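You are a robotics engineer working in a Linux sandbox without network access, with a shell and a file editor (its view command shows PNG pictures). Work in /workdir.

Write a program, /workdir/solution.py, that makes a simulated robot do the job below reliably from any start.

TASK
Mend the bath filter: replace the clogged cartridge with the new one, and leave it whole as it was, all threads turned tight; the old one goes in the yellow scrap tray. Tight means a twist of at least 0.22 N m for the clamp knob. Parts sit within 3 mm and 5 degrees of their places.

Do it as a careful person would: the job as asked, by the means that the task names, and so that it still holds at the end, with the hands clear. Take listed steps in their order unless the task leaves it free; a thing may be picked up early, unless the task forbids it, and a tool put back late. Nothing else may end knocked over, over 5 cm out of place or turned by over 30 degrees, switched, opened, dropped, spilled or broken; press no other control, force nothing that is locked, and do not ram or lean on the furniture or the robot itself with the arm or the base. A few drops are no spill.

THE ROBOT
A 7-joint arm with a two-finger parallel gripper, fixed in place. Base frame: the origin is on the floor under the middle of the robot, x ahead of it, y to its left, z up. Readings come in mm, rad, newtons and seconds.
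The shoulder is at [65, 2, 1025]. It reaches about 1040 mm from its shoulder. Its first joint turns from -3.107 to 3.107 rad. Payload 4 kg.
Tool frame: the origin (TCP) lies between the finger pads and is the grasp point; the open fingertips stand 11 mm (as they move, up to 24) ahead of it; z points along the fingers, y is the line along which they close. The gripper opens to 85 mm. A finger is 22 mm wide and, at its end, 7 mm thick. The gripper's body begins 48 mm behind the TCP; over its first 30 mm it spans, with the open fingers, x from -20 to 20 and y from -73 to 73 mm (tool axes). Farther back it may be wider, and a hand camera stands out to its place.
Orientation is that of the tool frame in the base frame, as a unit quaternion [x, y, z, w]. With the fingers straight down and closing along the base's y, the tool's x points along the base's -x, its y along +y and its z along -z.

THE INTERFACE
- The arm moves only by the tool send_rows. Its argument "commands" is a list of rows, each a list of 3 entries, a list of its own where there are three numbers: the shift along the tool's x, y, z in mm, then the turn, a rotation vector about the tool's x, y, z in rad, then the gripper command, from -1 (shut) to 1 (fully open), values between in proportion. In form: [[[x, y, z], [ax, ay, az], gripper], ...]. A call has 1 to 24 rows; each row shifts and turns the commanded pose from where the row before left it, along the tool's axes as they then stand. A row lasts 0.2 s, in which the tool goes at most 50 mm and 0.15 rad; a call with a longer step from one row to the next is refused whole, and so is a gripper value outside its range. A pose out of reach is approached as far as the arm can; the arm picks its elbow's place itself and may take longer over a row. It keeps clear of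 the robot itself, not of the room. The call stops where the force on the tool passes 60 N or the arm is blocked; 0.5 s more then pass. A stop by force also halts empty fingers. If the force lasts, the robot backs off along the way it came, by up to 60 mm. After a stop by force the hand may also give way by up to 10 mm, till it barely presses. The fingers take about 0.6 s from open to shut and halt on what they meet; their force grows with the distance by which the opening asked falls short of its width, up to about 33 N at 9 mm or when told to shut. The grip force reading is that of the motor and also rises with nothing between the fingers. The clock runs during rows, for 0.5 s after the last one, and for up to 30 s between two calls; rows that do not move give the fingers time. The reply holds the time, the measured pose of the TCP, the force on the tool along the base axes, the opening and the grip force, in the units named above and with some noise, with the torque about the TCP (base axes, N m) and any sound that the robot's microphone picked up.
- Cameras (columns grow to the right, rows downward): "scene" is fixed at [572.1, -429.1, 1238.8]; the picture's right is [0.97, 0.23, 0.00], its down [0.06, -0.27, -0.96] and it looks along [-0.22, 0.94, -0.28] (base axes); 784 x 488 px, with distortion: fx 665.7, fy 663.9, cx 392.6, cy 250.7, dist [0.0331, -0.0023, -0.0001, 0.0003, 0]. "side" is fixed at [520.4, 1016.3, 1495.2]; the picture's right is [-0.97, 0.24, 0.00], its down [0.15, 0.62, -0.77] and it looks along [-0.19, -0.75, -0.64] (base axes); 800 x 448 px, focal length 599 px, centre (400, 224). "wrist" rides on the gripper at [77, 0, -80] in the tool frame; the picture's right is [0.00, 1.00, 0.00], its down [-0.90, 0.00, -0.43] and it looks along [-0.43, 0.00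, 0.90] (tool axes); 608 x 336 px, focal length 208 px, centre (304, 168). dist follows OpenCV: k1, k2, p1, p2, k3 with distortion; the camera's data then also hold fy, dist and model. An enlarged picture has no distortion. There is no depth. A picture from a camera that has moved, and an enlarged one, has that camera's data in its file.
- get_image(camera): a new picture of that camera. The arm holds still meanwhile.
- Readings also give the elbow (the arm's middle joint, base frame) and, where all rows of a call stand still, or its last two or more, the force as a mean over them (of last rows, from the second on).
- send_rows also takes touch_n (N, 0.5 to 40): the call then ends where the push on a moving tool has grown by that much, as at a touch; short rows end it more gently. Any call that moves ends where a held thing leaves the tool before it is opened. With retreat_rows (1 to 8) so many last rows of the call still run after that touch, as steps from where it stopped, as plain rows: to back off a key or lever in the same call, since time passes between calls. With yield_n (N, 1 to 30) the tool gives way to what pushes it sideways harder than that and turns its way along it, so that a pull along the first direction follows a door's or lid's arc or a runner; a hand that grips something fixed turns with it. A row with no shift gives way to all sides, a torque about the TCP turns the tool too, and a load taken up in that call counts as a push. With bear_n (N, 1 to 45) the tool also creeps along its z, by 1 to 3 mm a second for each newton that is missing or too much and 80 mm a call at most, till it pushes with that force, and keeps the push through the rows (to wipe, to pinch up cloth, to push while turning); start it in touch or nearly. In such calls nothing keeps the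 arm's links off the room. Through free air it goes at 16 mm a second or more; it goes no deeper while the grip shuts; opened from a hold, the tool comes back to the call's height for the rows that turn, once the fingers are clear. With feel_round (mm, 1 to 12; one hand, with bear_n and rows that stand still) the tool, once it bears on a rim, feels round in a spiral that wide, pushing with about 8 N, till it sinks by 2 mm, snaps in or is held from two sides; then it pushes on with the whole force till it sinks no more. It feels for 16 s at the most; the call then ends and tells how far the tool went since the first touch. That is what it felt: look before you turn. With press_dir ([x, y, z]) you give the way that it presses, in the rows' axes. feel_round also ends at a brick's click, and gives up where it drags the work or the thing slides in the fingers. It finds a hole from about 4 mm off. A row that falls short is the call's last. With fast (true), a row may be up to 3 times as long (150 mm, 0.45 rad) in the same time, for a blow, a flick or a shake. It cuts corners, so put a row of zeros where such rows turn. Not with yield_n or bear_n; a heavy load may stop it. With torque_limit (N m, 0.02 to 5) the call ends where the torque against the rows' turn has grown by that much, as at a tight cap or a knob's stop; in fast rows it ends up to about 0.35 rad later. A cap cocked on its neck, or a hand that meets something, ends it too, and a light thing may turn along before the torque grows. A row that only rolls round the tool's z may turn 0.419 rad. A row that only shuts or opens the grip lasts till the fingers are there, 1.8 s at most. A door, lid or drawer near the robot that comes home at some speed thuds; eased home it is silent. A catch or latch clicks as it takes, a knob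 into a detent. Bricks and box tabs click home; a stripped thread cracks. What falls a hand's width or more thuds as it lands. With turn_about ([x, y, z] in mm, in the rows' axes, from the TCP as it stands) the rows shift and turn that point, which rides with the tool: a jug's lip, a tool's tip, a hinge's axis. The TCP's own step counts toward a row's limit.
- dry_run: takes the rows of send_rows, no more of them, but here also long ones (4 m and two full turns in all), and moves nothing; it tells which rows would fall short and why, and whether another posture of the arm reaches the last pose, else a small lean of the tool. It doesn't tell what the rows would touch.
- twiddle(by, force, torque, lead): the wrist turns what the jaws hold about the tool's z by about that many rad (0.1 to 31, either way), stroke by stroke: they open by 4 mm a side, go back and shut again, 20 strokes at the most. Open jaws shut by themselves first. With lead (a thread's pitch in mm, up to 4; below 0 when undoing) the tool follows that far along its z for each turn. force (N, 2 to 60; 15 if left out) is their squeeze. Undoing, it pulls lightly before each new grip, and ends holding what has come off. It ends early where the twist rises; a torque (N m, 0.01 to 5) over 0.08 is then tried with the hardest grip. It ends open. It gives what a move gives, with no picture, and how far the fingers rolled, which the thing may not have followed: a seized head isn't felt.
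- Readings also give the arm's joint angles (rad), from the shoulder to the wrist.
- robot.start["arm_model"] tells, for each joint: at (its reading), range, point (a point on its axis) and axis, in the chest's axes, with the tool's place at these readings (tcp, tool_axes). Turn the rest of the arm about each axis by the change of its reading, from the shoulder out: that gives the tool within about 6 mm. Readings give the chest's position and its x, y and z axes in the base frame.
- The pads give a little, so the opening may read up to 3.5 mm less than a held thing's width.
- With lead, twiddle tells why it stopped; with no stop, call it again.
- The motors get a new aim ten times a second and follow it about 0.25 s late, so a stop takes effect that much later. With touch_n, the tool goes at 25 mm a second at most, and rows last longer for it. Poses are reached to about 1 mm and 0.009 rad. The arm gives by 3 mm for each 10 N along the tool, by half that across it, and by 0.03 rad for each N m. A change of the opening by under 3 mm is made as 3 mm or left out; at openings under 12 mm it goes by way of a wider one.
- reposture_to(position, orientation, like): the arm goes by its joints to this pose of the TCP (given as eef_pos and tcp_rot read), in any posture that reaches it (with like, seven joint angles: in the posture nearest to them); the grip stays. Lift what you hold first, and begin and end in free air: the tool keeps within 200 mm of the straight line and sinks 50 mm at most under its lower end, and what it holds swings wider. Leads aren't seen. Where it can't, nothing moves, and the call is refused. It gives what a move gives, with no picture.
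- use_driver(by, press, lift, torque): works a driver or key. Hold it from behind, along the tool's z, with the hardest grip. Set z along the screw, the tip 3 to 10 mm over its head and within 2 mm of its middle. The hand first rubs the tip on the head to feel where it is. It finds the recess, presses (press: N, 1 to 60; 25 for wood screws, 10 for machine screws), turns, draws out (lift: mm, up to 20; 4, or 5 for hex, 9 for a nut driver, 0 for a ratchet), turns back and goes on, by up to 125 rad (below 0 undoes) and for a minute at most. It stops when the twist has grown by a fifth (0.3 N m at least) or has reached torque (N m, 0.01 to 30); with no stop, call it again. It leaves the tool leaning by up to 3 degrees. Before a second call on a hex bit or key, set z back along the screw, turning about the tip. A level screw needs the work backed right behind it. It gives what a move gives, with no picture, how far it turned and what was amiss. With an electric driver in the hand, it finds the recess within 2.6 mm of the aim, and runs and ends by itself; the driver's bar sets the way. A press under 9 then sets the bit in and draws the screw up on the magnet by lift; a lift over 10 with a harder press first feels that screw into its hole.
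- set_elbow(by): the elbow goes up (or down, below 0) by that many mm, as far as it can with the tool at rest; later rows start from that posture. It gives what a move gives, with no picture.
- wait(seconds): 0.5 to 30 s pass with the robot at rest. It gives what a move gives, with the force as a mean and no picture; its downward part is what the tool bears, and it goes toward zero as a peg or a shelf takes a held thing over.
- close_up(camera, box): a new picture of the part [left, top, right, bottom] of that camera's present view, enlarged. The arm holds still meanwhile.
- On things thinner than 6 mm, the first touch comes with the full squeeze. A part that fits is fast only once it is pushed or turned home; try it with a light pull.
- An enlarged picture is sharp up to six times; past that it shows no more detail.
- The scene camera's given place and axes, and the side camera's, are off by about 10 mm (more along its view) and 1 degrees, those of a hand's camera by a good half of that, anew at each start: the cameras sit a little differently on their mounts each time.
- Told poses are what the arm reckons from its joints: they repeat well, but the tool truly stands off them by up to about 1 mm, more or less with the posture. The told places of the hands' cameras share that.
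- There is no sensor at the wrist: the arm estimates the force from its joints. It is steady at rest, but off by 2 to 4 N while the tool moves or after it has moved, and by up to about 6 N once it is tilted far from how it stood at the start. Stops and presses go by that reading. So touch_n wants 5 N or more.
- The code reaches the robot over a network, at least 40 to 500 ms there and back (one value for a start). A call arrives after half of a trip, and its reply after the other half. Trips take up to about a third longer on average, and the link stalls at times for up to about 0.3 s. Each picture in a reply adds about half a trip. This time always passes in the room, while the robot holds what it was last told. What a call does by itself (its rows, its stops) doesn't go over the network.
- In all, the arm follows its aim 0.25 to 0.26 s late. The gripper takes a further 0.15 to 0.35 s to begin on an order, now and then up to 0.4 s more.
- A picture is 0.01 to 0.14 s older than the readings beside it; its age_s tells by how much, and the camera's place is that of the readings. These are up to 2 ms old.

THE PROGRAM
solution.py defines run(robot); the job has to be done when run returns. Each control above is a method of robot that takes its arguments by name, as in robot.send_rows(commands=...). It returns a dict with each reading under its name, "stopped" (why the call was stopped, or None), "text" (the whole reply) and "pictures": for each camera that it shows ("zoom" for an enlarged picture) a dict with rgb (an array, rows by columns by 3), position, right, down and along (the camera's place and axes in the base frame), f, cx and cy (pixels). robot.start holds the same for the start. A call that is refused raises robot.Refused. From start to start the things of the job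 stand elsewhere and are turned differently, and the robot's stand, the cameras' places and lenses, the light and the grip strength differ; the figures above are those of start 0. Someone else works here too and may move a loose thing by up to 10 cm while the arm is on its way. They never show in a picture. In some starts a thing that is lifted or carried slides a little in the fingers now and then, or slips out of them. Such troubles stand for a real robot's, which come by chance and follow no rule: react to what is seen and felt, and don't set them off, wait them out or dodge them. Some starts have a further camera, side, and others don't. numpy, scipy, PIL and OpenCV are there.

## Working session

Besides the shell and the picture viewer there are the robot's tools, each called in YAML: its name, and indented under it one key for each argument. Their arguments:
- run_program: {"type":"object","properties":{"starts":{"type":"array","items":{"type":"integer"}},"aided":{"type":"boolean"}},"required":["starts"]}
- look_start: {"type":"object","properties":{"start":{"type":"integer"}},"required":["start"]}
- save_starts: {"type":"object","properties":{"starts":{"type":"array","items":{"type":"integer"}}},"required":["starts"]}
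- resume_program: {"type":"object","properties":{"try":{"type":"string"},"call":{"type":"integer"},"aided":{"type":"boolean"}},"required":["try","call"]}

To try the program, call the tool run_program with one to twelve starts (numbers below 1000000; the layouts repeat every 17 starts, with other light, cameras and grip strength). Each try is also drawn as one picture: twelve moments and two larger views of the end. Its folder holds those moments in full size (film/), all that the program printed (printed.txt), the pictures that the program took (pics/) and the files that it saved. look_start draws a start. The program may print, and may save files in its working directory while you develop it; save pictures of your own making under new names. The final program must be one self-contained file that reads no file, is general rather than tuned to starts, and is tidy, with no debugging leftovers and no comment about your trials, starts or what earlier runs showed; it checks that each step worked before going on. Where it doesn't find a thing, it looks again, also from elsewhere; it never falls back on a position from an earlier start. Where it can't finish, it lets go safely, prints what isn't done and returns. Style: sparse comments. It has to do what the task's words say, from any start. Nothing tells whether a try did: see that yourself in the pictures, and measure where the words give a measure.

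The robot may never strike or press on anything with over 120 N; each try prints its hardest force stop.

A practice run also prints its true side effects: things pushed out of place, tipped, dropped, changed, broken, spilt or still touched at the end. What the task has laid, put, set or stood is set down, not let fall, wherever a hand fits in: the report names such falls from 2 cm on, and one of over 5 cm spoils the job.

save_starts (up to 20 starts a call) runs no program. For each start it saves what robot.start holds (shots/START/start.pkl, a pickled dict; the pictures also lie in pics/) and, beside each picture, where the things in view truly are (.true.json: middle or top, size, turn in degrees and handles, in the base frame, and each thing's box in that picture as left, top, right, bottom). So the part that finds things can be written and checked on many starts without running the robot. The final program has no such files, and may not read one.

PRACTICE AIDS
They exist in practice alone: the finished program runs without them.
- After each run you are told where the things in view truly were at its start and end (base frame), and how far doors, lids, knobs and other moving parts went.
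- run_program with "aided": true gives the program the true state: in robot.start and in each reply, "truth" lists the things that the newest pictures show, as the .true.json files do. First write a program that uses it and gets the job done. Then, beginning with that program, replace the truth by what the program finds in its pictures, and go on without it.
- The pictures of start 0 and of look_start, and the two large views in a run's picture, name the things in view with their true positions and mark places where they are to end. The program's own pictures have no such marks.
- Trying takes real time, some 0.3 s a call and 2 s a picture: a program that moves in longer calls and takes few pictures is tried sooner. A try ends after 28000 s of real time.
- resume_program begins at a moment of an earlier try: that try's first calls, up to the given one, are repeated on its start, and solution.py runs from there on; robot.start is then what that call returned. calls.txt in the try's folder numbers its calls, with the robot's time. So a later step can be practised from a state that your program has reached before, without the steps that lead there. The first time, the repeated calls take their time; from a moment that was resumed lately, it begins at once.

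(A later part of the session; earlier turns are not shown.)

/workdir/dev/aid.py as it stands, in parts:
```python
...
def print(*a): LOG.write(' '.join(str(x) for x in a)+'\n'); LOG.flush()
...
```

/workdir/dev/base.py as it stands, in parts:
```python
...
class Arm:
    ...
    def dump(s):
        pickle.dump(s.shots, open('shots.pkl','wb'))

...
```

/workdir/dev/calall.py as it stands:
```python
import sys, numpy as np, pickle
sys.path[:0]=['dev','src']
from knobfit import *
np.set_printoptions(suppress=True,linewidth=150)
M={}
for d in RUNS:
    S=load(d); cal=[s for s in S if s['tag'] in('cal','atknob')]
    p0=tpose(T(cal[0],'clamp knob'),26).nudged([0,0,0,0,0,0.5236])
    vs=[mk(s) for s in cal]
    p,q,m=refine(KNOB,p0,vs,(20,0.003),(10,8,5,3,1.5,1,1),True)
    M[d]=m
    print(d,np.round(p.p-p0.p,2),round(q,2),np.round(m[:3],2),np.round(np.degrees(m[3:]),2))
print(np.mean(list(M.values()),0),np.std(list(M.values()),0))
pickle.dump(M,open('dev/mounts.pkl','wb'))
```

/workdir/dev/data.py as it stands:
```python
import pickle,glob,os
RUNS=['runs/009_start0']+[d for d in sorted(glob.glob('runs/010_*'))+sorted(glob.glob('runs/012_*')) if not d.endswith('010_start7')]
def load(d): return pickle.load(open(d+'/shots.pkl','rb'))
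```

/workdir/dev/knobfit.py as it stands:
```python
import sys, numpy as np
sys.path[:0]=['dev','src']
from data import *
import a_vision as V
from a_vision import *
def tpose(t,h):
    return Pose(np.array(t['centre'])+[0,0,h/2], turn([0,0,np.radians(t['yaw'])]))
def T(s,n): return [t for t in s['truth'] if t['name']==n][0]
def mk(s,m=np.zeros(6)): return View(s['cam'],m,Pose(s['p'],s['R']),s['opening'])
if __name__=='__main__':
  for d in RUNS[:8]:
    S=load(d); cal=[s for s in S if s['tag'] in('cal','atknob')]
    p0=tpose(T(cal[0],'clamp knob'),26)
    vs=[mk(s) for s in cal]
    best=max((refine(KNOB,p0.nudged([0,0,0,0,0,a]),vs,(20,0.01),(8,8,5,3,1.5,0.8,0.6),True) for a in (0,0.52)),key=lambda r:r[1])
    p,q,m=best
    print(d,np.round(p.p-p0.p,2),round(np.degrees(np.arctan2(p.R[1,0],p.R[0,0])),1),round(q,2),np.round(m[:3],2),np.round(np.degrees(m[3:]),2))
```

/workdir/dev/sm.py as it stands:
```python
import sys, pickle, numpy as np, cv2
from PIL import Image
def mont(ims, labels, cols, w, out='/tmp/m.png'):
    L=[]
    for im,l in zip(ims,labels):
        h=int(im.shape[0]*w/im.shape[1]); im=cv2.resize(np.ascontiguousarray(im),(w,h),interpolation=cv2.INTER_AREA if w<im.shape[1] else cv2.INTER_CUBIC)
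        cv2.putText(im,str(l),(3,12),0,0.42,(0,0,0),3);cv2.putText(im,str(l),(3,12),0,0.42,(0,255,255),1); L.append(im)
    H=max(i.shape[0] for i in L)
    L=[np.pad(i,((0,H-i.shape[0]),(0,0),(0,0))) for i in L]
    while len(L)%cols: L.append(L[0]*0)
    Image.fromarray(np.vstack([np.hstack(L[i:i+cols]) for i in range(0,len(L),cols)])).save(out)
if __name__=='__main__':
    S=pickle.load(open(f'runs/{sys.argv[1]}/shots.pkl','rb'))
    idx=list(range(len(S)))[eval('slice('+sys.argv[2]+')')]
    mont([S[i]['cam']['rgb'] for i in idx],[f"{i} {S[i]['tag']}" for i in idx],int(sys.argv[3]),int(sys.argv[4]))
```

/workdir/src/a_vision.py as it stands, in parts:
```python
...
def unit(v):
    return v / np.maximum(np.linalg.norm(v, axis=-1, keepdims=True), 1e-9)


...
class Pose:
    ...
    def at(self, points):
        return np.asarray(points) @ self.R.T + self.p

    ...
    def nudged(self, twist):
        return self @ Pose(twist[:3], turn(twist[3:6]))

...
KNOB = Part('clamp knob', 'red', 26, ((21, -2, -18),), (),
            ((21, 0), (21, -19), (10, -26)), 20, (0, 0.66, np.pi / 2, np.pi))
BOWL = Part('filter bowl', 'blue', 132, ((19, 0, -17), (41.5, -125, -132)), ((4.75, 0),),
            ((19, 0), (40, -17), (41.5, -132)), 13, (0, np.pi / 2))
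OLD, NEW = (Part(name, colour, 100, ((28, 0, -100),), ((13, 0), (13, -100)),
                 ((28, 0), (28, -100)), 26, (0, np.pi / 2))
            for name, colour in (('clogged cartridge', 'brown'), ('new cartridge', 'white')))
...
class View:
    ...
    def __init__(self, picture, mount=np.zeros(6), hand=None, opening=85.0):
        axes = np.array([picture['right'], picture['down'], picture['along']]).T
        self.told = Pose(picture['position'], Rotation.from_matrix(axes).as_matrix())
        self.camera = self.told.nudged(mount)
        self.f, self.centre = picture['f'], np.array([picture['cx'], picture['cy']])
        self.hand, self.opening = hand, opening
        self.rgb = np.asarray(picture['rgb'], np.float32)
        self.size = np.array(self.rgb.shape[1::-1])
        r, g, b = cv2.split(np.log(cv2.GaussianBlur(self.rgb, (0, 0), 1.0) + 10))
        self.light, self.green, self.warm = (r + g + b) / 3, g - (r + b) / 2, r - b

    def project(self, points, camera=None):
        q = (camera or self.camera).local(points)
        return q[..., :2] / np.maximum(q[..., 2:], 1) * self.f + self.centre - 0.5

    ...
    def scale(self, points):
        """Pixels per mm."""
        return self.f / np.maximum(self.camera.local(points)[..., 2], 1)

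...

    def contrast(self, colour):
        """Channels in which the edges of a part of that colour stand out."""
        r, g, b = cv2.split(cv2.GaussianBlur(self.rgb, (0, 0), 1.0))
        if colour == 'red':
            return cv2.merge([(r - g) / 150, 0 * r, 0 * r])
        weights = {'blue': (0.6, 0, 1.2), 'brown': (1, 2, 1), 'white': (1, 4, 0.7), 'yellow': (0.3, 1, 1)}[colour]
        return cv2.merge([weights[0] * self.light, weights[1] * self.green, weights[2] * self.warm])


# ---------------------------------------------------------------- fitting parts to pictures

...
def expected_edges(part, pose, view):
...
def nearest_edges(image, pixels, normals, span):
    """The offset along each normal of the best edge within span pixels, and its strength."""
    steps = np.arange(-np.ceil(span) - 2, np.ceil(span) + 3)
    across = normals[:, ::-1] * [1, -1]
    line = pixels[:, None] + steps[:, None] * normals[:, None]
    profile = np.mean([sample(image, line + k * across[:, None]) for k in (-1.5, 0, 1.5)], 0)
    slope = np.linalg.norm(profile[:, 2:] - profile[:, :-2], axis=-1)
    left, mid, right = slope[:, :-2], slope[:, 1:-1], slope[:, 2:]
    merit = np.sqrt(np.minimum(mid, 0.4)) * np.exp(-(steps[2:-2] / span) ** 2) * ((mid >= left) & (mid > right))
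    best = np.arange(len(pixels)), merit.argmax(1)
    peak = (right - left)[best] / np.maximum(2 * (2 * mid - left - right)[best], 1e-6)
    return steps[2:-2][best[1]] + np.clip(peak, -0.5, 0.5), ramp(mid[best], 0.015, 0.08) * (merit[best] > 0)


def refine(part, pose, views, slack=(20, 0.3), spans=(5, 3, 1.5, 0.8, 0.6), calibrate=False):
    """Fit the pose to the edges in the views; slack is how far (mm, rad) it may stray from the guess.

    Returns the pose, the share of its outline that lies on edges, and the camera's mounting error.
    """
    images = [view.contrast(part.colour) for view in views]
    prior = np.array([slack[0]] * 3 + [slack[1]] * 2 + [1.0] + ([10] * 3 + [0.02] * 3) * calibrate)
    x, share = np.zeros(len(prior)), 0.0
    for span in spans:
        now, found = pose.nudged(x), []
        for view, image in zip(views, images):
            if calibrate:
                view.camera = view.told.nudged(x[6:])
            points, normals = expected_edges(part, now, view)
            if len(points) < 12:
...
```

```bash
cd /workdir; cat > dev/parts.py <<'EOF'
import sys, numpy as np, pickle
sys.path[:0]=['dev','src']
from knobfit import *
from sm import mont
np.set_printoptions(suppress=True,linewidth=170)
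M=pickle.load(open('dev/mounts.pkl','rb'))
PARTS={p.name:p for p in (KNOB,BOWL,OLD,NEW)}
def items(d):
    cur='clamp knob'
    for i,s in enumerate(load(d)):
        tag=s['tag']
        for n in PARTS:
            if tag.endswith(n): cur=n
        if tag.split()[0] in ('survey','parked','high','tray','lost','tw','end'): continue
        t=[t for t in s['truth'] if t['name']==cur]
        if not t or t[0]['tilt']>10: continue
        P=PARTS[cur]; p=tpose(t[0],P.height).nudged([0,0,0,0,0,0.5236])
        yield i,tag,P,p,t[0]['tilt'],mk(s,M[d])
def draw(v,part,pose):
    im=v.rgb.astype(np.uint8).copy()
    im=cv2.resize(im,None,fx=2,fy=2,interpolation=cv2.INTER_CUBIC)
    pts,n=expected_edges(part,pose,v)
    for x,y in v.project(pose.at(pts))*2+0.5: cv2.circle(im,(int(round(x)),int(round(y))),2,(0,255,0),-1)
    return im
if __name__=='__main__':
    ims=[];L=[]
    for i,tag,P,p,tilt,v in items('runs/'+sys.argv[1]):
        f,q,_=refine(P,p,[v],(10,0.1))
        print(i,tag,P.name,np.round(f.p-p.p,1),round(np.degrees(f.tilt),1),tilt,round(q,2))
        if i in eval(sys.argv[2]): ims.append(draw(v,P,f)); L.append(tag)
    mont(ims,L,2,950)
EOF
python dev/parts.py 010_start1 "[13,16,21,24,30,34,40,52]"
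```

```text
1 cal clamp knob [-0.2 -0.7 -0.4] 0.7 0 1.0
2 cal clamp knob [-0.4 -0.7 -0.3] 0.2 0 1.0
3 cal clamp knob [-0.3 -0.7  0.5] 0.2 0 1.0
4 cal clamp knob [-0.5 -0.9 -0.1] 0.3 0 1.0
5 cal clamp knob [-0.5 -0.6 -0.3] 0.1 0 1.0
6 atknob clamp knob [-0.2 -0.9 -0.1] 0.5 0 1.0
7 knob0 clamp knob [-0.  -0.3  0.4] 0.5 1 1.0
8 knob1 clamp knob [ 0.2 -0.4 -0.6] 0.3 1 0.82
9 over clamp knob [ 0.1 -0.8 -0.5] 0.8 1 0.81
10 low clamp knob [ 0.7 -1.   0.1] 0.0 1 0.97
13 pre filter bowl filter bowl [1.9 0.7 4.7] 0.3 0 0.56
14 at filter bowl filter bowl [1.2 0.7 1.8] 0.7 0 0.59
15 got filter bowl filter bowl [ 0.4 -0.1 -0.2] 0.2 0 0.61
16 up filter bowl filter bowl [ 1.1 -0.5  0. ] 0.3 0 0.58
17 over filter bowl [-1.3  0.2 -3.1] 0.3 0 0.37
18 low filter bowl [-1.   0.3 -1.7] 0.3 0 0.26
21 pre clogged cartridge clogged cartridge [-1.4 -1.7 -4.3] 0.3 0 0.17
22 at clogged cartridge clogged cartridge [-0.3 -0.8 -1.1] 0.6 0 0.61
23 got clogged cartridge clogged cartridge [-2.1 -2.3 -3.7] 2.1 0 0.19
24 up clogged cartridge clogged cartridge [-0.6 -0.5 -2.7] 0.2 0 0.16
26 over clogged cartridge [-0.  -2.4 -3.6] 0.4 0 0.21
27 low clogged cartridge [-0.5 -2.7 -3.6] 0.6 0 0.21
30 pre new cartridge new cartridge [-3.1  0.1 -7.2] 0.3 0 0.0
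31 at new cartridge new cartridge [-0.2  0.3 -0.6] 0.3 0 0.3
32 got new cartridge new cartridge [-0.9  0.3 -1.5] 0.6 0 0.3
33 up new cartridge new cartridge [-0.3 -0.4 -2. ] 0.9 0 0.15
34 over stud new cartridge [-3.  -2.2 -5. ] 1.4 0 0.03
35 on stud new cartridge [-1.4 -1.3 -3.1] 0.6 0 0.15
36 seated new cartridge [-1.  -1.  -2.8] 0.8 0 0.15
37 fitted new cartridge [-0.5 -1.6 -3.6] 0.2 0 0.25
39 pre filter bowl filter bowl [-0.2  1.1 -2.4] 0.8 0 0.34
40 pre filter bowl filter bowl [1.  0.2 1.1] 1.2 0 0.6
41 at filter bowl filter bowl [1.4 0.1 1. ] 0.8 0 0.69
42 got filter bowl filter bowl [ 0.3 -0.3 -0.7] 0.2 0 0.65
43 up filter bowl filter bowl [-0.9 -0.7 -2.6] 0.2 0 0.34
44 over stud filter bowl [-0.5 -0.7 -1.9] 0.4 0 0.16
45 on stud filter bowl [ 0.6  0.3 -0.4] 0.3 0 0.69
46 seated filter bowl [0.8 0.5 1.2] 0.5 0 0.57
47 fitted filter bowl [ 0.4 -0.1 -1.4] 0.1 0 0.58
49 pre clamp knob clamp knob [-0.  -1.5 -0.2] 0.3 0 1.0
50 at clamp knob clamp knob [-0.3 -1.5 -0.2] 0.5 0 1.0
51 got clamp knob clamp knob [-0.5 -0.6 -0.3] 1.9 1 0.95
52 up clamp knob clamp knob [0.3 0.  0.3] 1.8 1 0.88
53 over stud clamp knob [ 0.2 -0.2 -0.3] 1.1 1 0.93
54 on stud clamp knob [-0.7 -0.2 -0.1] 1.5 1 0.93
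55 seated clamp knob [-0.3 -0.1  0.1] 1.5 1 0.93
56 started clamp knob [ 0.1 -0.6 -0.4] 1.0 0 1.0
```

View /tmp/m.png

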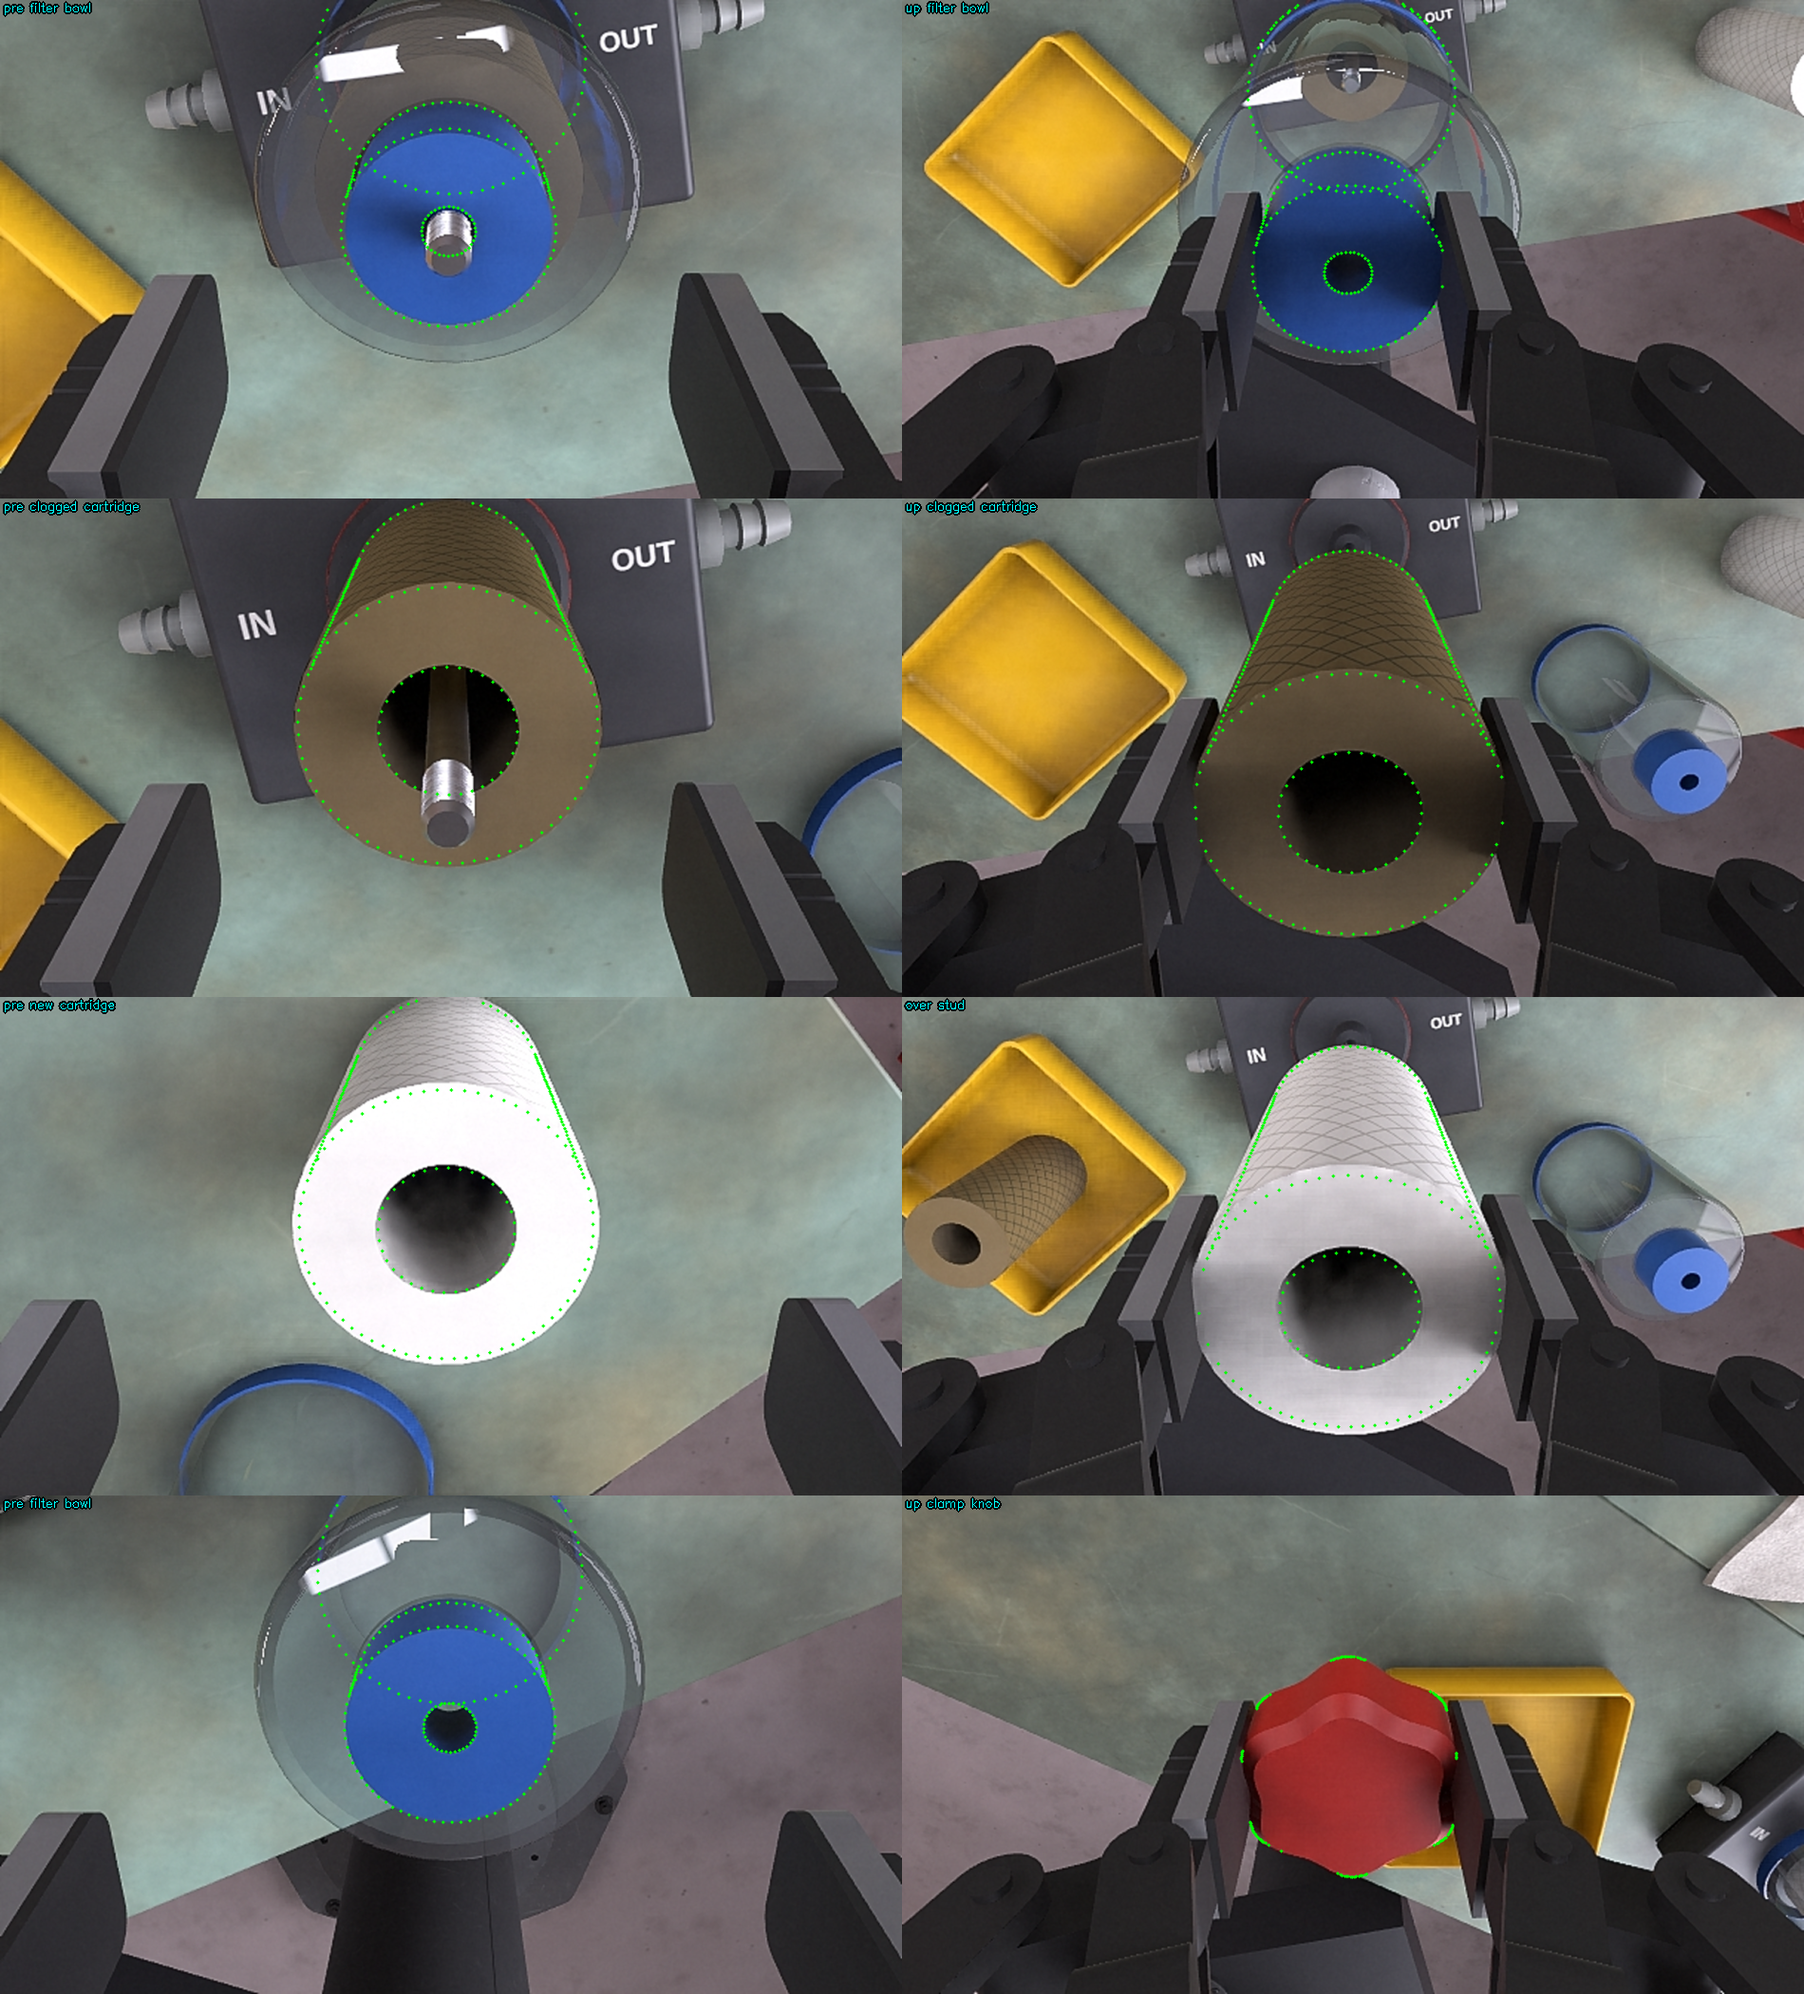

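```bash
cd /workdir; cat > /tmp/a.py <<'EOF'
import sys
sys.path[:0]=['dev','src']
from parts import *
for i,tag,P,p,tilt,v in items('runs/010_start1'):
    if i==30:
        im=v.contrast('white')
        for sp in [(5,),(5,3),(5,3,1.5),(5,3,1.5,.8)]:
            f,q,_=refine(P,p,[v],(10,0.1),sp); print(np.round(f.p-p.p,1),np.degrees(f.tilt),q)
        pts,n=expected_edges(P,p,v); px=v.project(p.at(pts))
        off,st=nearest_edges(im,px,n,12)
        print(np.c_[pts,off,st][::4].round(1))
EOF
python /tmp/a.py
```

```text
[ 0.2  0.3 -0.2] 0.059790867657169906 0.9846818
[-0.7  0.3 -2.1] 0.0505350679278441 0.9760917
[-2.2  0.2 -5.2] 0.21361933558624846 0.40061834
[-1.3  0.1 -3.1] 0.38653027595429196 0.30805686
[[  28.     0.     0.     0.5    1. ]
 [  26.3    9.6    0.     1.     1. ]
 [  21.4   18.     0.     1.2    1. ]
 [  14.    24.2    0.     1.2    1. ]
 [   4.9   27.6    0.     1.6    1. ]
 [  -4.9   27.6    0.     1.6    1. ]
 [ -14.    24.2    0.     1.3    1. ]
 [ -21.4   18.     0.    -4.7    1. ]
 [ -26.3    9.6    0.    -2.7    0.3]
 [ -28.     0.     0.    -0.1    1. ]
 [ -26.3   -9.6    0.    -0.7    1. ]
 [ -21.4  -18.     0.    -1.2    1. ]
 [ -14.   -24.2    0.    -1.4    1. ]
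 [  -4.9  -27.6    0.    -1.4    1. ]
 [   4.9  -27.6    0.    -1.     1. ]
 [  14.   -24.2    0.    -0.3    1. ]
 [  21.4  -18.     0.    -0.2    1. ]
 [  26.3   -9.6    0.     0.     1. ]
 [ -16.1   22.9 -100.     0.6    1. ]
 [ -22.9   16.1 -100.     0.9    1. ]
 [ -22.9  -16.1 -100.     0.4    1. ]
 [ -16.1  -22.9 -100.    -0.1    1. ]
 [ -15.3   23.5   -2.3   -1.3    1. ]
 [ -15.3   23.5  -11.6   -0.2    1. ]
 [ -15.3   23.5  -20.9   -0.2    1. ]
 [ -15.3   23.5  -30.2   -0.2    1. ]
 [ -15.3   23.5  -39.5   -0.2    1. ]
 [ -15.3   23.5  -48.8   -0.2    1. ]
 [ -15.3   23.5  -58.1   -0.3    1. ]
 [ -15.3   23.5  -67.4   -0.4    1. ]
 [ -15.3   23.5  -76.7   -0.5    1. ]
 [ -15.3   23.5  -86.    -0.5    1. ]
 [ -15.3   23.5  -95.3   -0.5    1. ]
 [  -7.8  -26.9   -7.    -1.4    1. ]
 [  -7.8  -26.9  -16.3    1.1    1. ]
 [  -7.8  -26.9  -25.6   -1.9    1. ]
 [  -7.8  -26.9  -34.9   -1.7    1. ]
 [  -7.8  -26.9  -44.2   -1.5    1. ]
 [  -7.8  -26.9  -53.5   -1.4    1. ]
 [  -7.8  -26.9  -62.8   -1.3    1. ]
 [  -7.8  -26.9  -72.1   -1.2    1. ]
 [  -7.8  -26.9  -81.4   -1.2    1. ]
 [  -7.8  -26.9  -90.7   -1.1    1. ]
 [  13.     0.     0.     1.3    1. ]
 [  10.     8.4    0.     2.     1. ]
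 [   2.3   12.8    0.     2.2    1. ]
 [  -6.5   11.3    0.     1.8    1. ]
 [ -12.2    4.4    0.     1.5    1. ]
 [ -12.2   -4.4    0.     0.3    1. ]
 [  -6.5  -11.3    0.    -0.4    1. ]
 [   2.3  -12.8    0.    -0.6    1. ]
 [  10.    -8.4    0.     0.2    1. ]]
```

```bash
cd /workdir; sed -i 's/+ \[1.0\] + (\[10\]/+ [1 if part is KNOB else 1e-4] + ([10]/' src/a_vision.py; cat > dev/shapefit.py <<'EOF'
import sys
sys.path[:0]=['dev','src']
from parts import *
import collections
R=collections.defaultdict(list)
for d in RUNS[::2]:
    for i,tag,P,p,tilt,v in items(d):
        if P is KNOB: continue
        f,q,_=refine(P,p,[v],(10,0.1))
        ray=unit(p.p-v.camera.p)
        R[P.name,'along'].append((f.p-p.p)@ray); R[P.name,'q'].append(q); R[P.name,'tilt'].append(np.degrees(f.tilt)-tilt)
        pts,n=expected_edges(P,f,v); W=f.at(pts); px=v.project(W)
        off,st=nearest_edges(v.contrast(P.colour),px,n,1.5*v.scale(f.p))
        rad=np.hypot(*pts[:,:2].T); out=np.c_[pts[:,:2]/rad[:,None],0*rad]
        gain=np.sum((v.project(f.at(pts+0.1*out))-px)*n,1)/0.1
        for r,z,o,g,s in zip(rad,pts[:,2],off,gain,st):
            key=(P.name,round(r,1),z if z in (0,-17,-125,-132,-100) else 'side')
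            R[key].append(o/g if s>0.7 else np.nan)
for k,v in R.items():
    v=np.array(v); print(k,len(v),'found %.2f'%np.mean(np.isfinite(v)),np.round(np.nanpercentile(v,[1,10,25,50,75,90,99]),2))
EOF
python dev/shapefit.py
```

```text
('filter bowl', 'along') 158 found 1.00 [-2.37 -1.75 -1.3  -0.35  0.54  1.1   2.  ]
('filter bowl', 'q') 158 found 1.00 [0.53 0.57 0.6  0.64 0.68 0.72 0.77]
('filter bowl', 'tilt') 158 found 1.00 [-0.13  0.11  0.21  0.36  0.58  0.78  1.71]
('filter bowl', np.float64(19.0), np.float64(0.0)) 10495 found 0.96 [-0.56 -0.21 -0.11 -0.03  0.04  0.16  0.62]
('filter bowl', np.float64(19.0), np.float64(-17.0)) 4575 found 1.00 [-0.33  0.03  0.38  0.78  1.    1.16  1.39]
('filter bowl', np.float64(19.0), 'side') 2504 found 1.00 [-1.   -0.45 -0.28 -0.1   0.05  0.21  0.65]
('filter bowl', np.float64(41.5), np.float64(-125.0)) 9520 found 0.66 [-3.1  -0.74  0.02  0.19  0.52  0.85  3.24]
('filter bowl', np.float64(4.8), np.float64(0.0)) 5652 found 0.96 [-1.07 -0.57 -0.37 -0.1   0.03  0.12  1.21]
('filter bowl', np.float64(41.5), np.float64(-132.0)) 1390 found 1.00 [-0.88 -0.57 -0.41 -0.25 -0.11  0.01  0.31]
('filter bowl', np.float64(41.5), 'side') 484 found 1.00 [-0.59 -0.12 -0.04  0.05  0.12  0.18  0.49]
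('clogged cartridge', 'along') 66 found 1.00 [-2.85 -1.92 -1.43 -0.57  0.35  0.76  1.07]
('clogged cartridge', 'q') 66 found 1.00 [0.73 0.75 0.8  0.83 0.88 0.9  0.93]
('clogged cartridge', 'tilt') 66 found 1.00 [0.12 0.22 0.31 0.46 0.64 0.78 1.11]
('clogged cartridge', np.float64(28.0), np.float64(0.0)) 4473 found 0.93 [-0.79 -0.2  -0.1  -0.03  0.05  0.24  1.09]
('clogged cartridge', np.float64(28.0), np.float64(-100.0)) 1450 found 1.00 [-0.96 -0.73 -0.51 -0.28 -0.12 -0.01  0.27]
('clogged cartridge', np.float64(28.0), 'side') 5536 found 1.00 [-0.12 -0.02  0.04  0.1   0.19  0.32  0.8 ]
('clogged cartridge', np.float64(13.0), np.float64(0.0)) 2376 found 0.95 [-0.64 -0.48 -0.37 -0.21 -0.09 -0.04  0.64]
('new cartridge', 'along') 92 found 1.00 [-3.37 -2.62 -1.96 -1.2  -0.24  0.36  0.99]
('new cartridge', 'q') 92 found 1.00 [0.69 0.78 0.82 0.86 0.89 0.91 0.97]
('new cartridge', 'tilt') 92 found 1.00 [-0.49  0.11  0.21  0.39  0.62  0.73  1.14]
('new cartridge', np.float64(28.0), np.float64(0.0)) 6159 found 0.93 [-1.02 -0.22 -0.11 -0.03  0.05  0.2   1.13]
('new cartridge', np.float64(28.0), np.float64(-100.0)) 2058 found 0.99 [-0.99 -0.64 -0.5  -0.37 -0.19 -0.07  0.04]
('new cartridge', np.float64(28.0), 'side') 7683 found 0.99 [-0.12  0.02  0.07  0.11  0.16  0.21  0.34]
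('new cartridge', np.float64(13.0), np.float64(0.0)) 3276 found 0.96 [-0.72 -0.51 -0.37 -0.26 -0.19 -0.12  0.03]
```

```bash
cd /workdir; python - <<'EOF'
s=open('src/a_vision.py').read()
a=s.index('    def contrast'); b=s.index('# ---------------------------------------------------------------- fitting')
s=s[:a]+'''    def contrast(self, colour):
        """Channels in which the edges of a thing of that colour stand out, against the local brightness."""
        mix = {'red': [[0.8, -0.8, 0], [0, 0, 0], [0, 0, 0]],
               'blue': [[0.2, 0.2, 0.2], [-1.2, 0, 1.2], [0, 0, 0]],
               'brown': [[0.33, 0.33, 0.33], [-1, 2, -1], [1, 0, -1]],
               'white': [[0.33, 0.33, 0.33], [-2, 4, -2], [0.7, 0, -0.7]]}[colour]
        return cv2.merge([*cv2.split(self.rgb @ np.float32(mix).T), self.rgb.mean(-1) + 10])


'''+s[b:]
s=s.replace("""        self.rgb = np.asarray(picture['rgb'], np.float32)
""","""        self.rgb = cv2.GaussianBlur(np.asarray(picture['rgb'], np.float32), (0, 0), 1.0)
""").replace("np.log(cv2.GaussianBlur(self.rgb, (0, 0), 1.0) + 10)","np.log(self.rgb + 10)")
s=s.replace("""    slope = np.linalg.norm(profile[:, 2:] - profile[:, :-2], axis=-1)
""","""    slope = np.linalg.norm(profile[:, 2:, :3] - profile[:, :-2, :3], axis=-1) / profile[..., 3].mean(1)[:, None]
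""")
s=s.replace("((19, 0, -17), (41.5, -125, -132)), ((4.75, 0),)","((19, 0, -18), (41.5, -124, -132)), ((4.7, 0),)")
open('src/a_vision.py','w').write(s)
EOF
sed -i 's/(0,-17,-125,-132,-100)/(0,-18,-124,-132,-100)/' dev/shapefit.py; python dev/calall.py | tail -3; python dev/shapefit.py
```

```text
runs/012_start7 [-0.55 -0.09  1.85] 1.0 [-2.41 -7.16  0.98] [ 0.3  -0.45 -0.32]
runs/012_start7007 [ 0.55 -0.01  1.26] 1.0 [-0.23  3.74  2.31] [ 0.38 -0.49  0.76]
[ 1.3260324   0.27704163  3.4279712  -0.00022207  0.00040173  0.0031729 ] [4.00673777 3.80748205 5.66140147 0.00614522 0.00473632 0.00745786]
('filter bowl', 'along') 158 found 1.00 [-2.26 -1.83 -1.42 -0.41  0.33  0.87  1.45]
('filter bowl', 'q') 158 found 1.00 [0.57 0.62 0.64 0.73 0.76 0.77 0.8 ]
('filter bowl', 'tilt') 158 found 1.00 [-0.08  0.11  0.2   0.33  0.47  0.68  1.26]
('filter bowl', np.float64(19.0), np.float64(0.0)) 10490 found 0.96 [-0.46 -0.12 -0.07 -0.02  0.01  0.06  0.66]
('filter bowl', np.float64(19.0), np.float64(-18.0)) 4577 found 1.00 [-0.25  0.01  0.28  0.61  0.78  0.9   1.05]
('filter bowl', np.float64(19.0), 'side') 2738 found 1.00 [-1.38 -0.63 -0.34 -0.15 -0.05  0.01  0.69]
('filter bowl', np.float64(41.5), np.float64(-124.0)) 9541 found 0.67 [-2.95 -0.7   0.02  0.15  0.34  0.66  3.22]
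('filter bowl', np.float64(4.7), np.float64(0.0)) 5652 found 0.97 [-1.11 -0.4  -0.05  0.02  0.08  0.15  1.08]
('filter bowl', np.float64(41.5), np.float64(-132.0)) 1390 found 1.00 [-0.93 -0.62 -0.47 -0.32 -0.16 -0.04  0.13]
('filter bowl', np.float64(41.5), 'side') 489 found 1.00 [-0.21 -0.08 -0.03  0.04  0.11  0.16  0.38]
('clogged cartridge', 'along') 66 found 1.00 [-2.74 -2.03 -1.34 -0.56  0.23  0.74  1.17]
('clogged cartridge', 'q') 66 found 1.00 [0.81 0.9  0.92 0.94 0.95 0.97 0.98]
('clogged cartridge', 'tilt') 66 found 1.00 [0.07 0.13 0.23 0.41 0.54 0.63 1.05]
('clogged cartridge', np.float64(28.0), np.float64(0.0)) 4474 found 0.92 [-0.83 -0.15 -0.08 -0.03  0.03  0.14  1.12]
('clogged cartridge', np.float64(28.0), np.float64(-100.0)) 1461 found 1.00 [-0.58 -0.43 -0.34 -0.24 -0.12 -0.04  0.08]
('clogged cartridge', np.float64(28.0), 'side') 5534 found 1.00 [-0.1   0.01  0.06  0.1   0.15  0.22  0.37]
('clogged cartridge', np.float64(13.0), np.float64(0.0)) 2376 found 0.96 [-0.46 -0.24 -0.19 -0.13 -0.07 -0.04  0.55]
('new cartridge', 'along') 92 found 1.00 [-2.66 -2.22 -1.59 -0.79  0.01  0.64  0.96]
('new cartridge', 'q') 92 found 1.00 [0.81 0.9  0.92 0.94 0.96 0.97 0.98]
('new cartridge', 'tilt') 92 found 1.00 [-0.47  0.09  0.17  0.33  0.53  0.62  0.98]
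('new cartridge', np.float64(28.0), np.float64(0.0)) 6153 found 0.93 [-0.99 -0.16 -0.07 -0.02  0.03  0.11  1.11]
('new cartridge', np.float64(28.0), np.float64(-100.0)) 2070 found 0.99 [-0.63 -0.48 -0.4  -0.29 -0.15 -0.06  0.04]
('new cartridge', np.float64(28.0), 'side') 7683 found 0.99 [-0.2   0.01  0.06  0.11  0.16  0.2   0.26]
('new cartridge', np.float64(13.0), np.float64(0.0)) 3274 found 0.96 [-0.32 -0.24 -0.2  -0.15 -0.1  -0.07  0.05]
```

```bash
cd /workdir; sed -i 's/((19, 0, -18), (41.5, -124, -132))/((19, 0, -20), (41.6, -124, -131.3))/; s/((28, 0, -100),), ((13, 0), (13, -100))/((28.05, 0, -99.5),), ((12.85, 0), (12.85, -99.5))/' src/a_vision.py; sed -i 's/(0,-18,-124,-132,-100)/(0,-20,-124,-131.3,-99.5)/' dev/shapefit.py;  python dev/shapefit.py; python dev/parts.py 012_start4004 "[13,16,21,24,30,34,40,44]" | tail -32
```

```text
('filter bowl', 'along') 158 found 1.00 [-2.2  -1.77 -1.38 -0.34  0.39  0.95  1.56]
('filter bowl', 'q') 158 found 1.00 [0.65 0.71 0.74 0.83 0.86 0.88 0.9 ]
('filter bowl', 'tilt') 158 found 1.00 [-0.08  0.11  0.19  0.32  0.45  0.63  0.95]
('filter bowl', np.float64(19.0), np.float64(0.0)) 10489 found 0.96 [-0.45 -0.11 -0.06 -0.02  0.02  0.06  0.7 ]
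('filter bowl', np.float64(19.0), np.float64(-20.0)) 4590 found 1.00 [-0.25 -0.05  0.04  0.11  0.16  0.2   0.32]
('filter bowl', np.float64(19.0), 'side') 3032 found 1.00 [-1.27 -0.58 -0.3  -0.13 -0.04  0.01  0.73]
('filter bowl', np.float64(41.6), np.float64(-124.0)) 9550 found 0.67 [-2.95 -0.57 -0.    0.12  0.26  0.6   3.24]
('filter bowl', np.float64(4.7), np.float64(0.0)) 5652 found 0.97 [-1.11 -0.4  -0.05  0.02  0.09  0.15  1.08]
('filter bowl', np.float64(41.6), np.float64(-131.3)) 1390 found 1.00 [-0.79 -0.54 -0.4  -0.29 -0.15 -0.04  0.11]
('filter bowl', np.float64(41.6), 'side') 488 found 1.00 [-0.23 -0.09 -0.04  0.02  0.09  0.12  0.23]
('clogged cartridge', 'along') 66 found 1.00 [-2.63 -1.9  -1.26 -0.46  0.34  0.81  1.33]
('clogged cartridge', 'q') 66 found 1.00 [0.87 0.92 0.93 0.94 0.96 0.97 0.98]
('clogged cartridge', 'tilt') 66 found 1.00 [0.06 0.15 0.26 0.41 0.52 0.6  1.03]
('clogged cartridge', np.float64(28.0), np.float64(0.0)) 3830 found 0.92 [-0.86 -0.2  -0.12 -0.06  0.    0.09  1.11]
('clogged cartridge', np.float64(28.1), np.float64(0.0)) 635 found 0.93 [-0.73 -0.14 -0.1  -0.05  0.01  0.15  0.92]
('clogged cartridge', np.float64(28.0), np.float64(-99.5)) 1265 found 1.00 [-0.44 -0.34 -0.25 -0.17 -0.09 -0.03  0.06]
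('clogged cartridge', np.float64(28.1), np.float64(-99.5)) 199 found 1.00 [-0.47 -0.3  -0.23 -0.13 -0.06 -0.01  0.06]
('clogged cartridge', np.float64(28.0), 'side') 5031 found 1.00 [-0.12 -0.    0.04  0.08  0.13  0.2   0.36]
('clogged cartridge', np.float64(12.8), np.float64(0.0)) 2376 found 0.95 [-0.19 -0.05 -0.02  0.02  0.06  0.1   0.54]
('new cartridge', 'along') 92 found 1.00 [-2.58 -2.11 -1.46 -0.65  0.09  0.8   1.43]
('new cartridge', 'q') 92 found 1.00 [0.81 0.91 0.93 0.94 0.96 0.97 0.98]
('new cartridge', 'tilt') 92 found 1.00 [-0.46  0.09  0.17  0.32  0.5   0.62  0.86]
('new cartridge', np.float64(28.0), np.float64(0.0)) 5266 found 0.93 [-0.97 -0.19 -0.11 -0.05  0.    0.07  1.07]
('new cartridge', np.float64(28.1), np.float64(0.0)) 874 found 0.94 [-1.08 -0.21 -0.11 -0.05  0.01  0.12  1.28]
('new cartridge', np.float64(28.0), np.float64(-99.5)) 1761 found 0.99 [-0.49 -0.38 -0.31 -0.22 -0.11 -0.04  0.05]
('new cartridge', np.float64(28.1), np.float64(-99.5)) 312 found 0.99 [-0.48 -0.37 -0.32 -0.2  -0.09 -0.03  0.02]
('new cartridge', np.float64(28.1), 'side') 798 found 0.95 [-0.41 -0.01  0.05  0.09  0.14  0.17  0.23]
('new cartridge', np.float64(28.0), 'side') 6884 found 0.99 [-0.18  0.01  0.05  0.1   0.14  0.18  0.24]
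('new cartridge', np.float64(12.8), np.float64(0.0)) 3274 found 0.96 [-0.17 -0.06 -0.03  0.    0.04  0.06  0.19]
('clogged cartridge', np.float64(28.1), 'side') 504 found 1.00 [-0.09 -0.01  0.03  0.07  0.11  0.19  0.32]
17 over filter bowl [ 0.9 -0.8  0.5] 0.1 0 0.84
18 low filter bowl [ 1.4 -0.5  0.1] 0.2 0 0.83
21 pre clogged cartridge clogged cartridge [1.1 0.1 0.3] 0.2 0 0.94
22 at clogged cartridge clogged cartridge [ 1.3 -0.1  0.3] 0.4 0 0.9
23 got clogged cartridge clogged cartridge [1.9 0.5 0.4] 0.2 0 0.89
24 up clogged cartridge clogged cartridge [0.6 0.8 0.3] 0.2 0 0.92
26 over clogged cartridge [0.7 0.9 0.7] 0.1 0 0.91
27 low clogged cartridge [1.5 0.3 0.8] 0.1 0 0.92
30 pre new cartridge new cartridge [ 1.2 -0.4  0.7] 0.1 0 0.95
31 at new cartridge new cartridge [ 1.2 -0.6  0.7] 0.4 0 0.9
32 got new cartridge new cartridge [1.8 0.2 0.7] 0.2 0 0.89
33 up new cartridge new cartridge [1.3 0.3 0.5] 0.2 0 0.84
34 over stud new cartridge [-1.1 -0.6  0.1] 3.3 3 0.9
35 on stud new cartridge [-1.  -1.1  0.7] 3.4 3 0.89
36 seated new cartridge [-1.  -0.7  0.6] 2.6 2 0.88
37 fitted new cartridge [0.8 0.6 1.3] 0.2 0 0.94
39 pre filter bowl filter bowl [0.9 0.2 0.4] 0.1 0 0.83
40 at filter bowl filter bowl [0.6 0.3 0.1] 0.2 0 0.83
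41 got filter bowl filter bowl [ 1.3  0.1 -0.6] 1.2 0 0.62
42 up filter bowl filter bowl [1.5 0.1 0.5] 0.1 0 0.82
43 over stud filter bowl [0.8 0.4 0.5] 0.2 0 0.82
44 on stud filter bowl [ 1.1 -0.1 -0.3] 0.3 0 0.78
45 seated filter bowl [ 1.4  0.4 -0.2] 0.1 0 0.68
46 fitted filter bowl [ 1.5  0.3 -0.1] 0.1 0 0.76
48 pre clamp knob clamp knob [0.6 0.5 0.7] 0.4 0 1.0
49 at clamp knob clamp knob [0.4 0.3 0.7] 0.7 0 0.95
50 got clamp knob clamp knob [0.1 0.2 0.8] 0.9 1 0.85
51 up clamp knob clamp knob [-0.1  0.4  0.3] 1.7 1 0.84
52 over stud clamp knob [1.4 0.2 0.2] 0.3 1 0.97
53 on stud clamp knob [1.3 0.1 0. ] 1.1 0 1.0
54 seated clamp knob [ 0.6 -0.3  0.3] 1.6 0 1.0
55 started clamp knob [ 0.8  0.1 -0.8] 1.6 0 0.88
```

```bash
cd /workdir; sed -i 's/((28.05, 0, -99.5),)/((28, 0, -99.5),)/' src/a_vision.py; cat > solution.py <<'EOF'
import numpy as np, pickle
from scipy.spatial.transform import Rotation as Rot
Z=[0,0,0]
def run(robot):
    print({k:v for k,v in robot.start.items() if k not in('pictures','text','truth')})
    print(robot.dry_run(commands=[[[0,0,-50],Z,1],[[-300,0,0],[0,0,1.0],1],[[300,0,0],[0,0,0],1]]))
    print(robot.dry_run(commands=[[[0,0,-50],Z,1]]))
    print(robot.dry_run(commands=[[[0,0,-50],[0,0,3.0],1],[Z,[0,0,2.0],1]]))
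    out=[]
    for i in range(3):
        l=robot.send_rows(commands=[[[0,0,-40 if i==0 else 0],Z,[1,0,-1][i]]]+[[Z,[0,0,-0.3],[1,0,-1][i]]]*3)
        c=robot.get_image(camera='scene')['pictures']['scene']
        d=np.array(l['eef_pos'])+[0,0,60]-c['position']; x=c['cx']+c['f']*(d@c['right'])/(d@c['along']); y=c['cy']+c['f']*(d@c['down'])/(d@c['along'])
        out.append((l,robot.close_up(camera='scene',box=[int(x-130),int(y-81),int(x+130),int(y+81)])['pictures']['zoom']))
    pickle.dump(out,open('o.pkl','wb'))
EOF
```

```text
(no output)
```

resume_program:
  try: "009_start0"
  call: 17
  aided: true

```text
start 0: the program ran to its end; ended at 39 s after 12 calls; force stops 0; side effects: none; picture: runs/018_start0/film.png
truly, at the start (base frame, mm): new cartridge middle [600.0, 332.0, 810.0], turned 74.0 degrees; filter bowl middle [495.0, 453.0, 862.0], turned -45.0 degrees; clamp knob middle [495.0, 453.0, 941.0], turned -45.0 degrees; clogged cartridge middle [495.0, 453.0, 854.0], turned -45.0 degrees; yellow scrap tray top [258.0, 563.0, 764.0], turned -41.0 degrees
truly, at the end (base frame, mm): new cartridge middle [600.0, 332.0, 810.0], turned 74.0 degrees; filter bowl middle [495.0, 453.0, 862.0], turned -45.0 degrees; clamp knob middle [495.0, 453.0, 941.0], turned -45.0 degrees; clogged cartridge middle [495.0, 453.0, 854.0], turned -45.0 degrees; yellow scrap tray top [258.0, 563.0, 764.0], turned -41.0 degrees; filter base middle [495.0, 453.0, 850.0], turned -45.0 degrees; yellow scrap tray middle [258.0, 563.0, 777.0], turned -41.0 degrees; sponge middle [778.0, 453.0, 776.0]; stained cotton rag middle [677.0, 697.0, 763.0], its own corners [[432.0, 668.0, 767.0], [690.0, 468.0, 764.0], [900.0, 718.0, 765.0], [642.0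, 918.0, 763.0]], 100% lying open
 940.0]}, {'name': 'yellow scrap tray', 'centre': [258.0, 563.0, 777.0], 'size': [150.0, 140.0, 35.0], 'yaw': -41.0, 'tilt': 0, 'foot_top_z': [760.0, 795.0]}, {'name': 'sponge', 'centre': [778.0, 453.0, 776.0], 'corners': [[831.0, 461.0, 763.0], [750.0, 499.0, 763.0], [724.0, 445.0, 777.0], [806.0, 407.0, 789.0]], 'top_z': 792.0}, {'name': 'stained cotton rag', 'centre': [677.0, 697.0, 763.0], 'corners': [[900.0, 718.0, 765.0], [642.0, 918.0, 763.0], [432.0, 668.0, 767.0], [690.0, 468.0, 764.0]], 'top_z': 767.0, 'own_corners': [[432.0, 668.0, 767.0], [690.0, 468.0, 764.0], [900.0, 718.0, 765.0], [642.0, 918.0, 763.0]], 'lies_open': 1.0}], 'pictures': {}}
{'stopped': None, 'text': 'would fall short: row 1, 2 (row 1: joint 6, 7 at its end (1 is at the shoulder); short by 9.0 mm and 0.541 rad; another posture of the arm reaches the last pose)', 'would fall short': 'row 1, 2 (row 1: joint 6, 7 at its end (1 is at the shoulder); short by 9.0 mm and 0.541 rad; another posture of the arm reaches the last pose)', 'truth': [{'name': 'new cartridge', 'centre': [600.0, 332.0, 810.0], 'size': [56.0, 56.0, 100.0], 'yaw': 74.0, 'tilt': 0, 'foot_top_z': [760.0, 860.0]}, {'name': 'filter bowl', 'centre': [495.0, 453.0, 862.0], 'size': [80.0, 80.0, 132.0], 'yaw': -45.0, 'tilt': 0, 'foot_top_z': [796.0, 928.0]}, {'name': 'clamp knob', 'centre': [495.0, 453.0, 941.0], 'size': [42.0, 42.0, 26.0], 'yaw': -45.0, 'tilt': 0, 'foot_top_z': [928.0, 954.0]}, {'name': 'clogged cartridge', 'centre': [495.0, 453.0, 854.0], 'size': [56.0, 56.0, 100.0], 'yaw': -45.0, 'tilt': 0, 'foot_top_z': [804.0, 904.0]}, {'name': 'yellow scrap tray', 'top': [258.0, 563.0, 764.0], 'size': [144.0, 134.0], 'yaw': -41.0}, {'name': 'filter base', 'centre': [495.0, 453.0, 850.0], 'size':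 [210.0, 120.0, 180.0], 'yaw': -45.0, 'tilt': 0, 'foot_top_z': [760.0, 940.0]}, {'name': 'yellow scrap tray', 'centre': [258.0, 563.0, 777.0], 'size': [150.0, 140.0, 35.0], 'yaw': -41.0, 'tilt': 0, 'foot_top_z': [760.0, 795.0]}, {'name': 'sponge', 'centre': [778.0, 453.0, 776.0], 'corners': [[831.0, 461.0, 763.0], [750.0, 499.0, 763.0], [724.0, 445.0, 777.0], [806.0, 407.0, 789.0]], 'top_z': 792.0}, {'name': 'stained cotton rag', 'centre': [677.0, 697.0, 763.0], 'corners': [[900.0, 718.0, 765.0], [642.0, 918.0, 763.0], [432.0, 668.0, 767.0], [690.0, 468.0, 764.0]], 'top_z': 767.0, 'own_corners': [[432.0, 668.0, 767.0], [690.0, 468.0, 764.0], [900.0, 718.0, 765.0], [642.0, 918.0, 763.0]], 'lies_open': 1.0}], 'pictures': {}}
```

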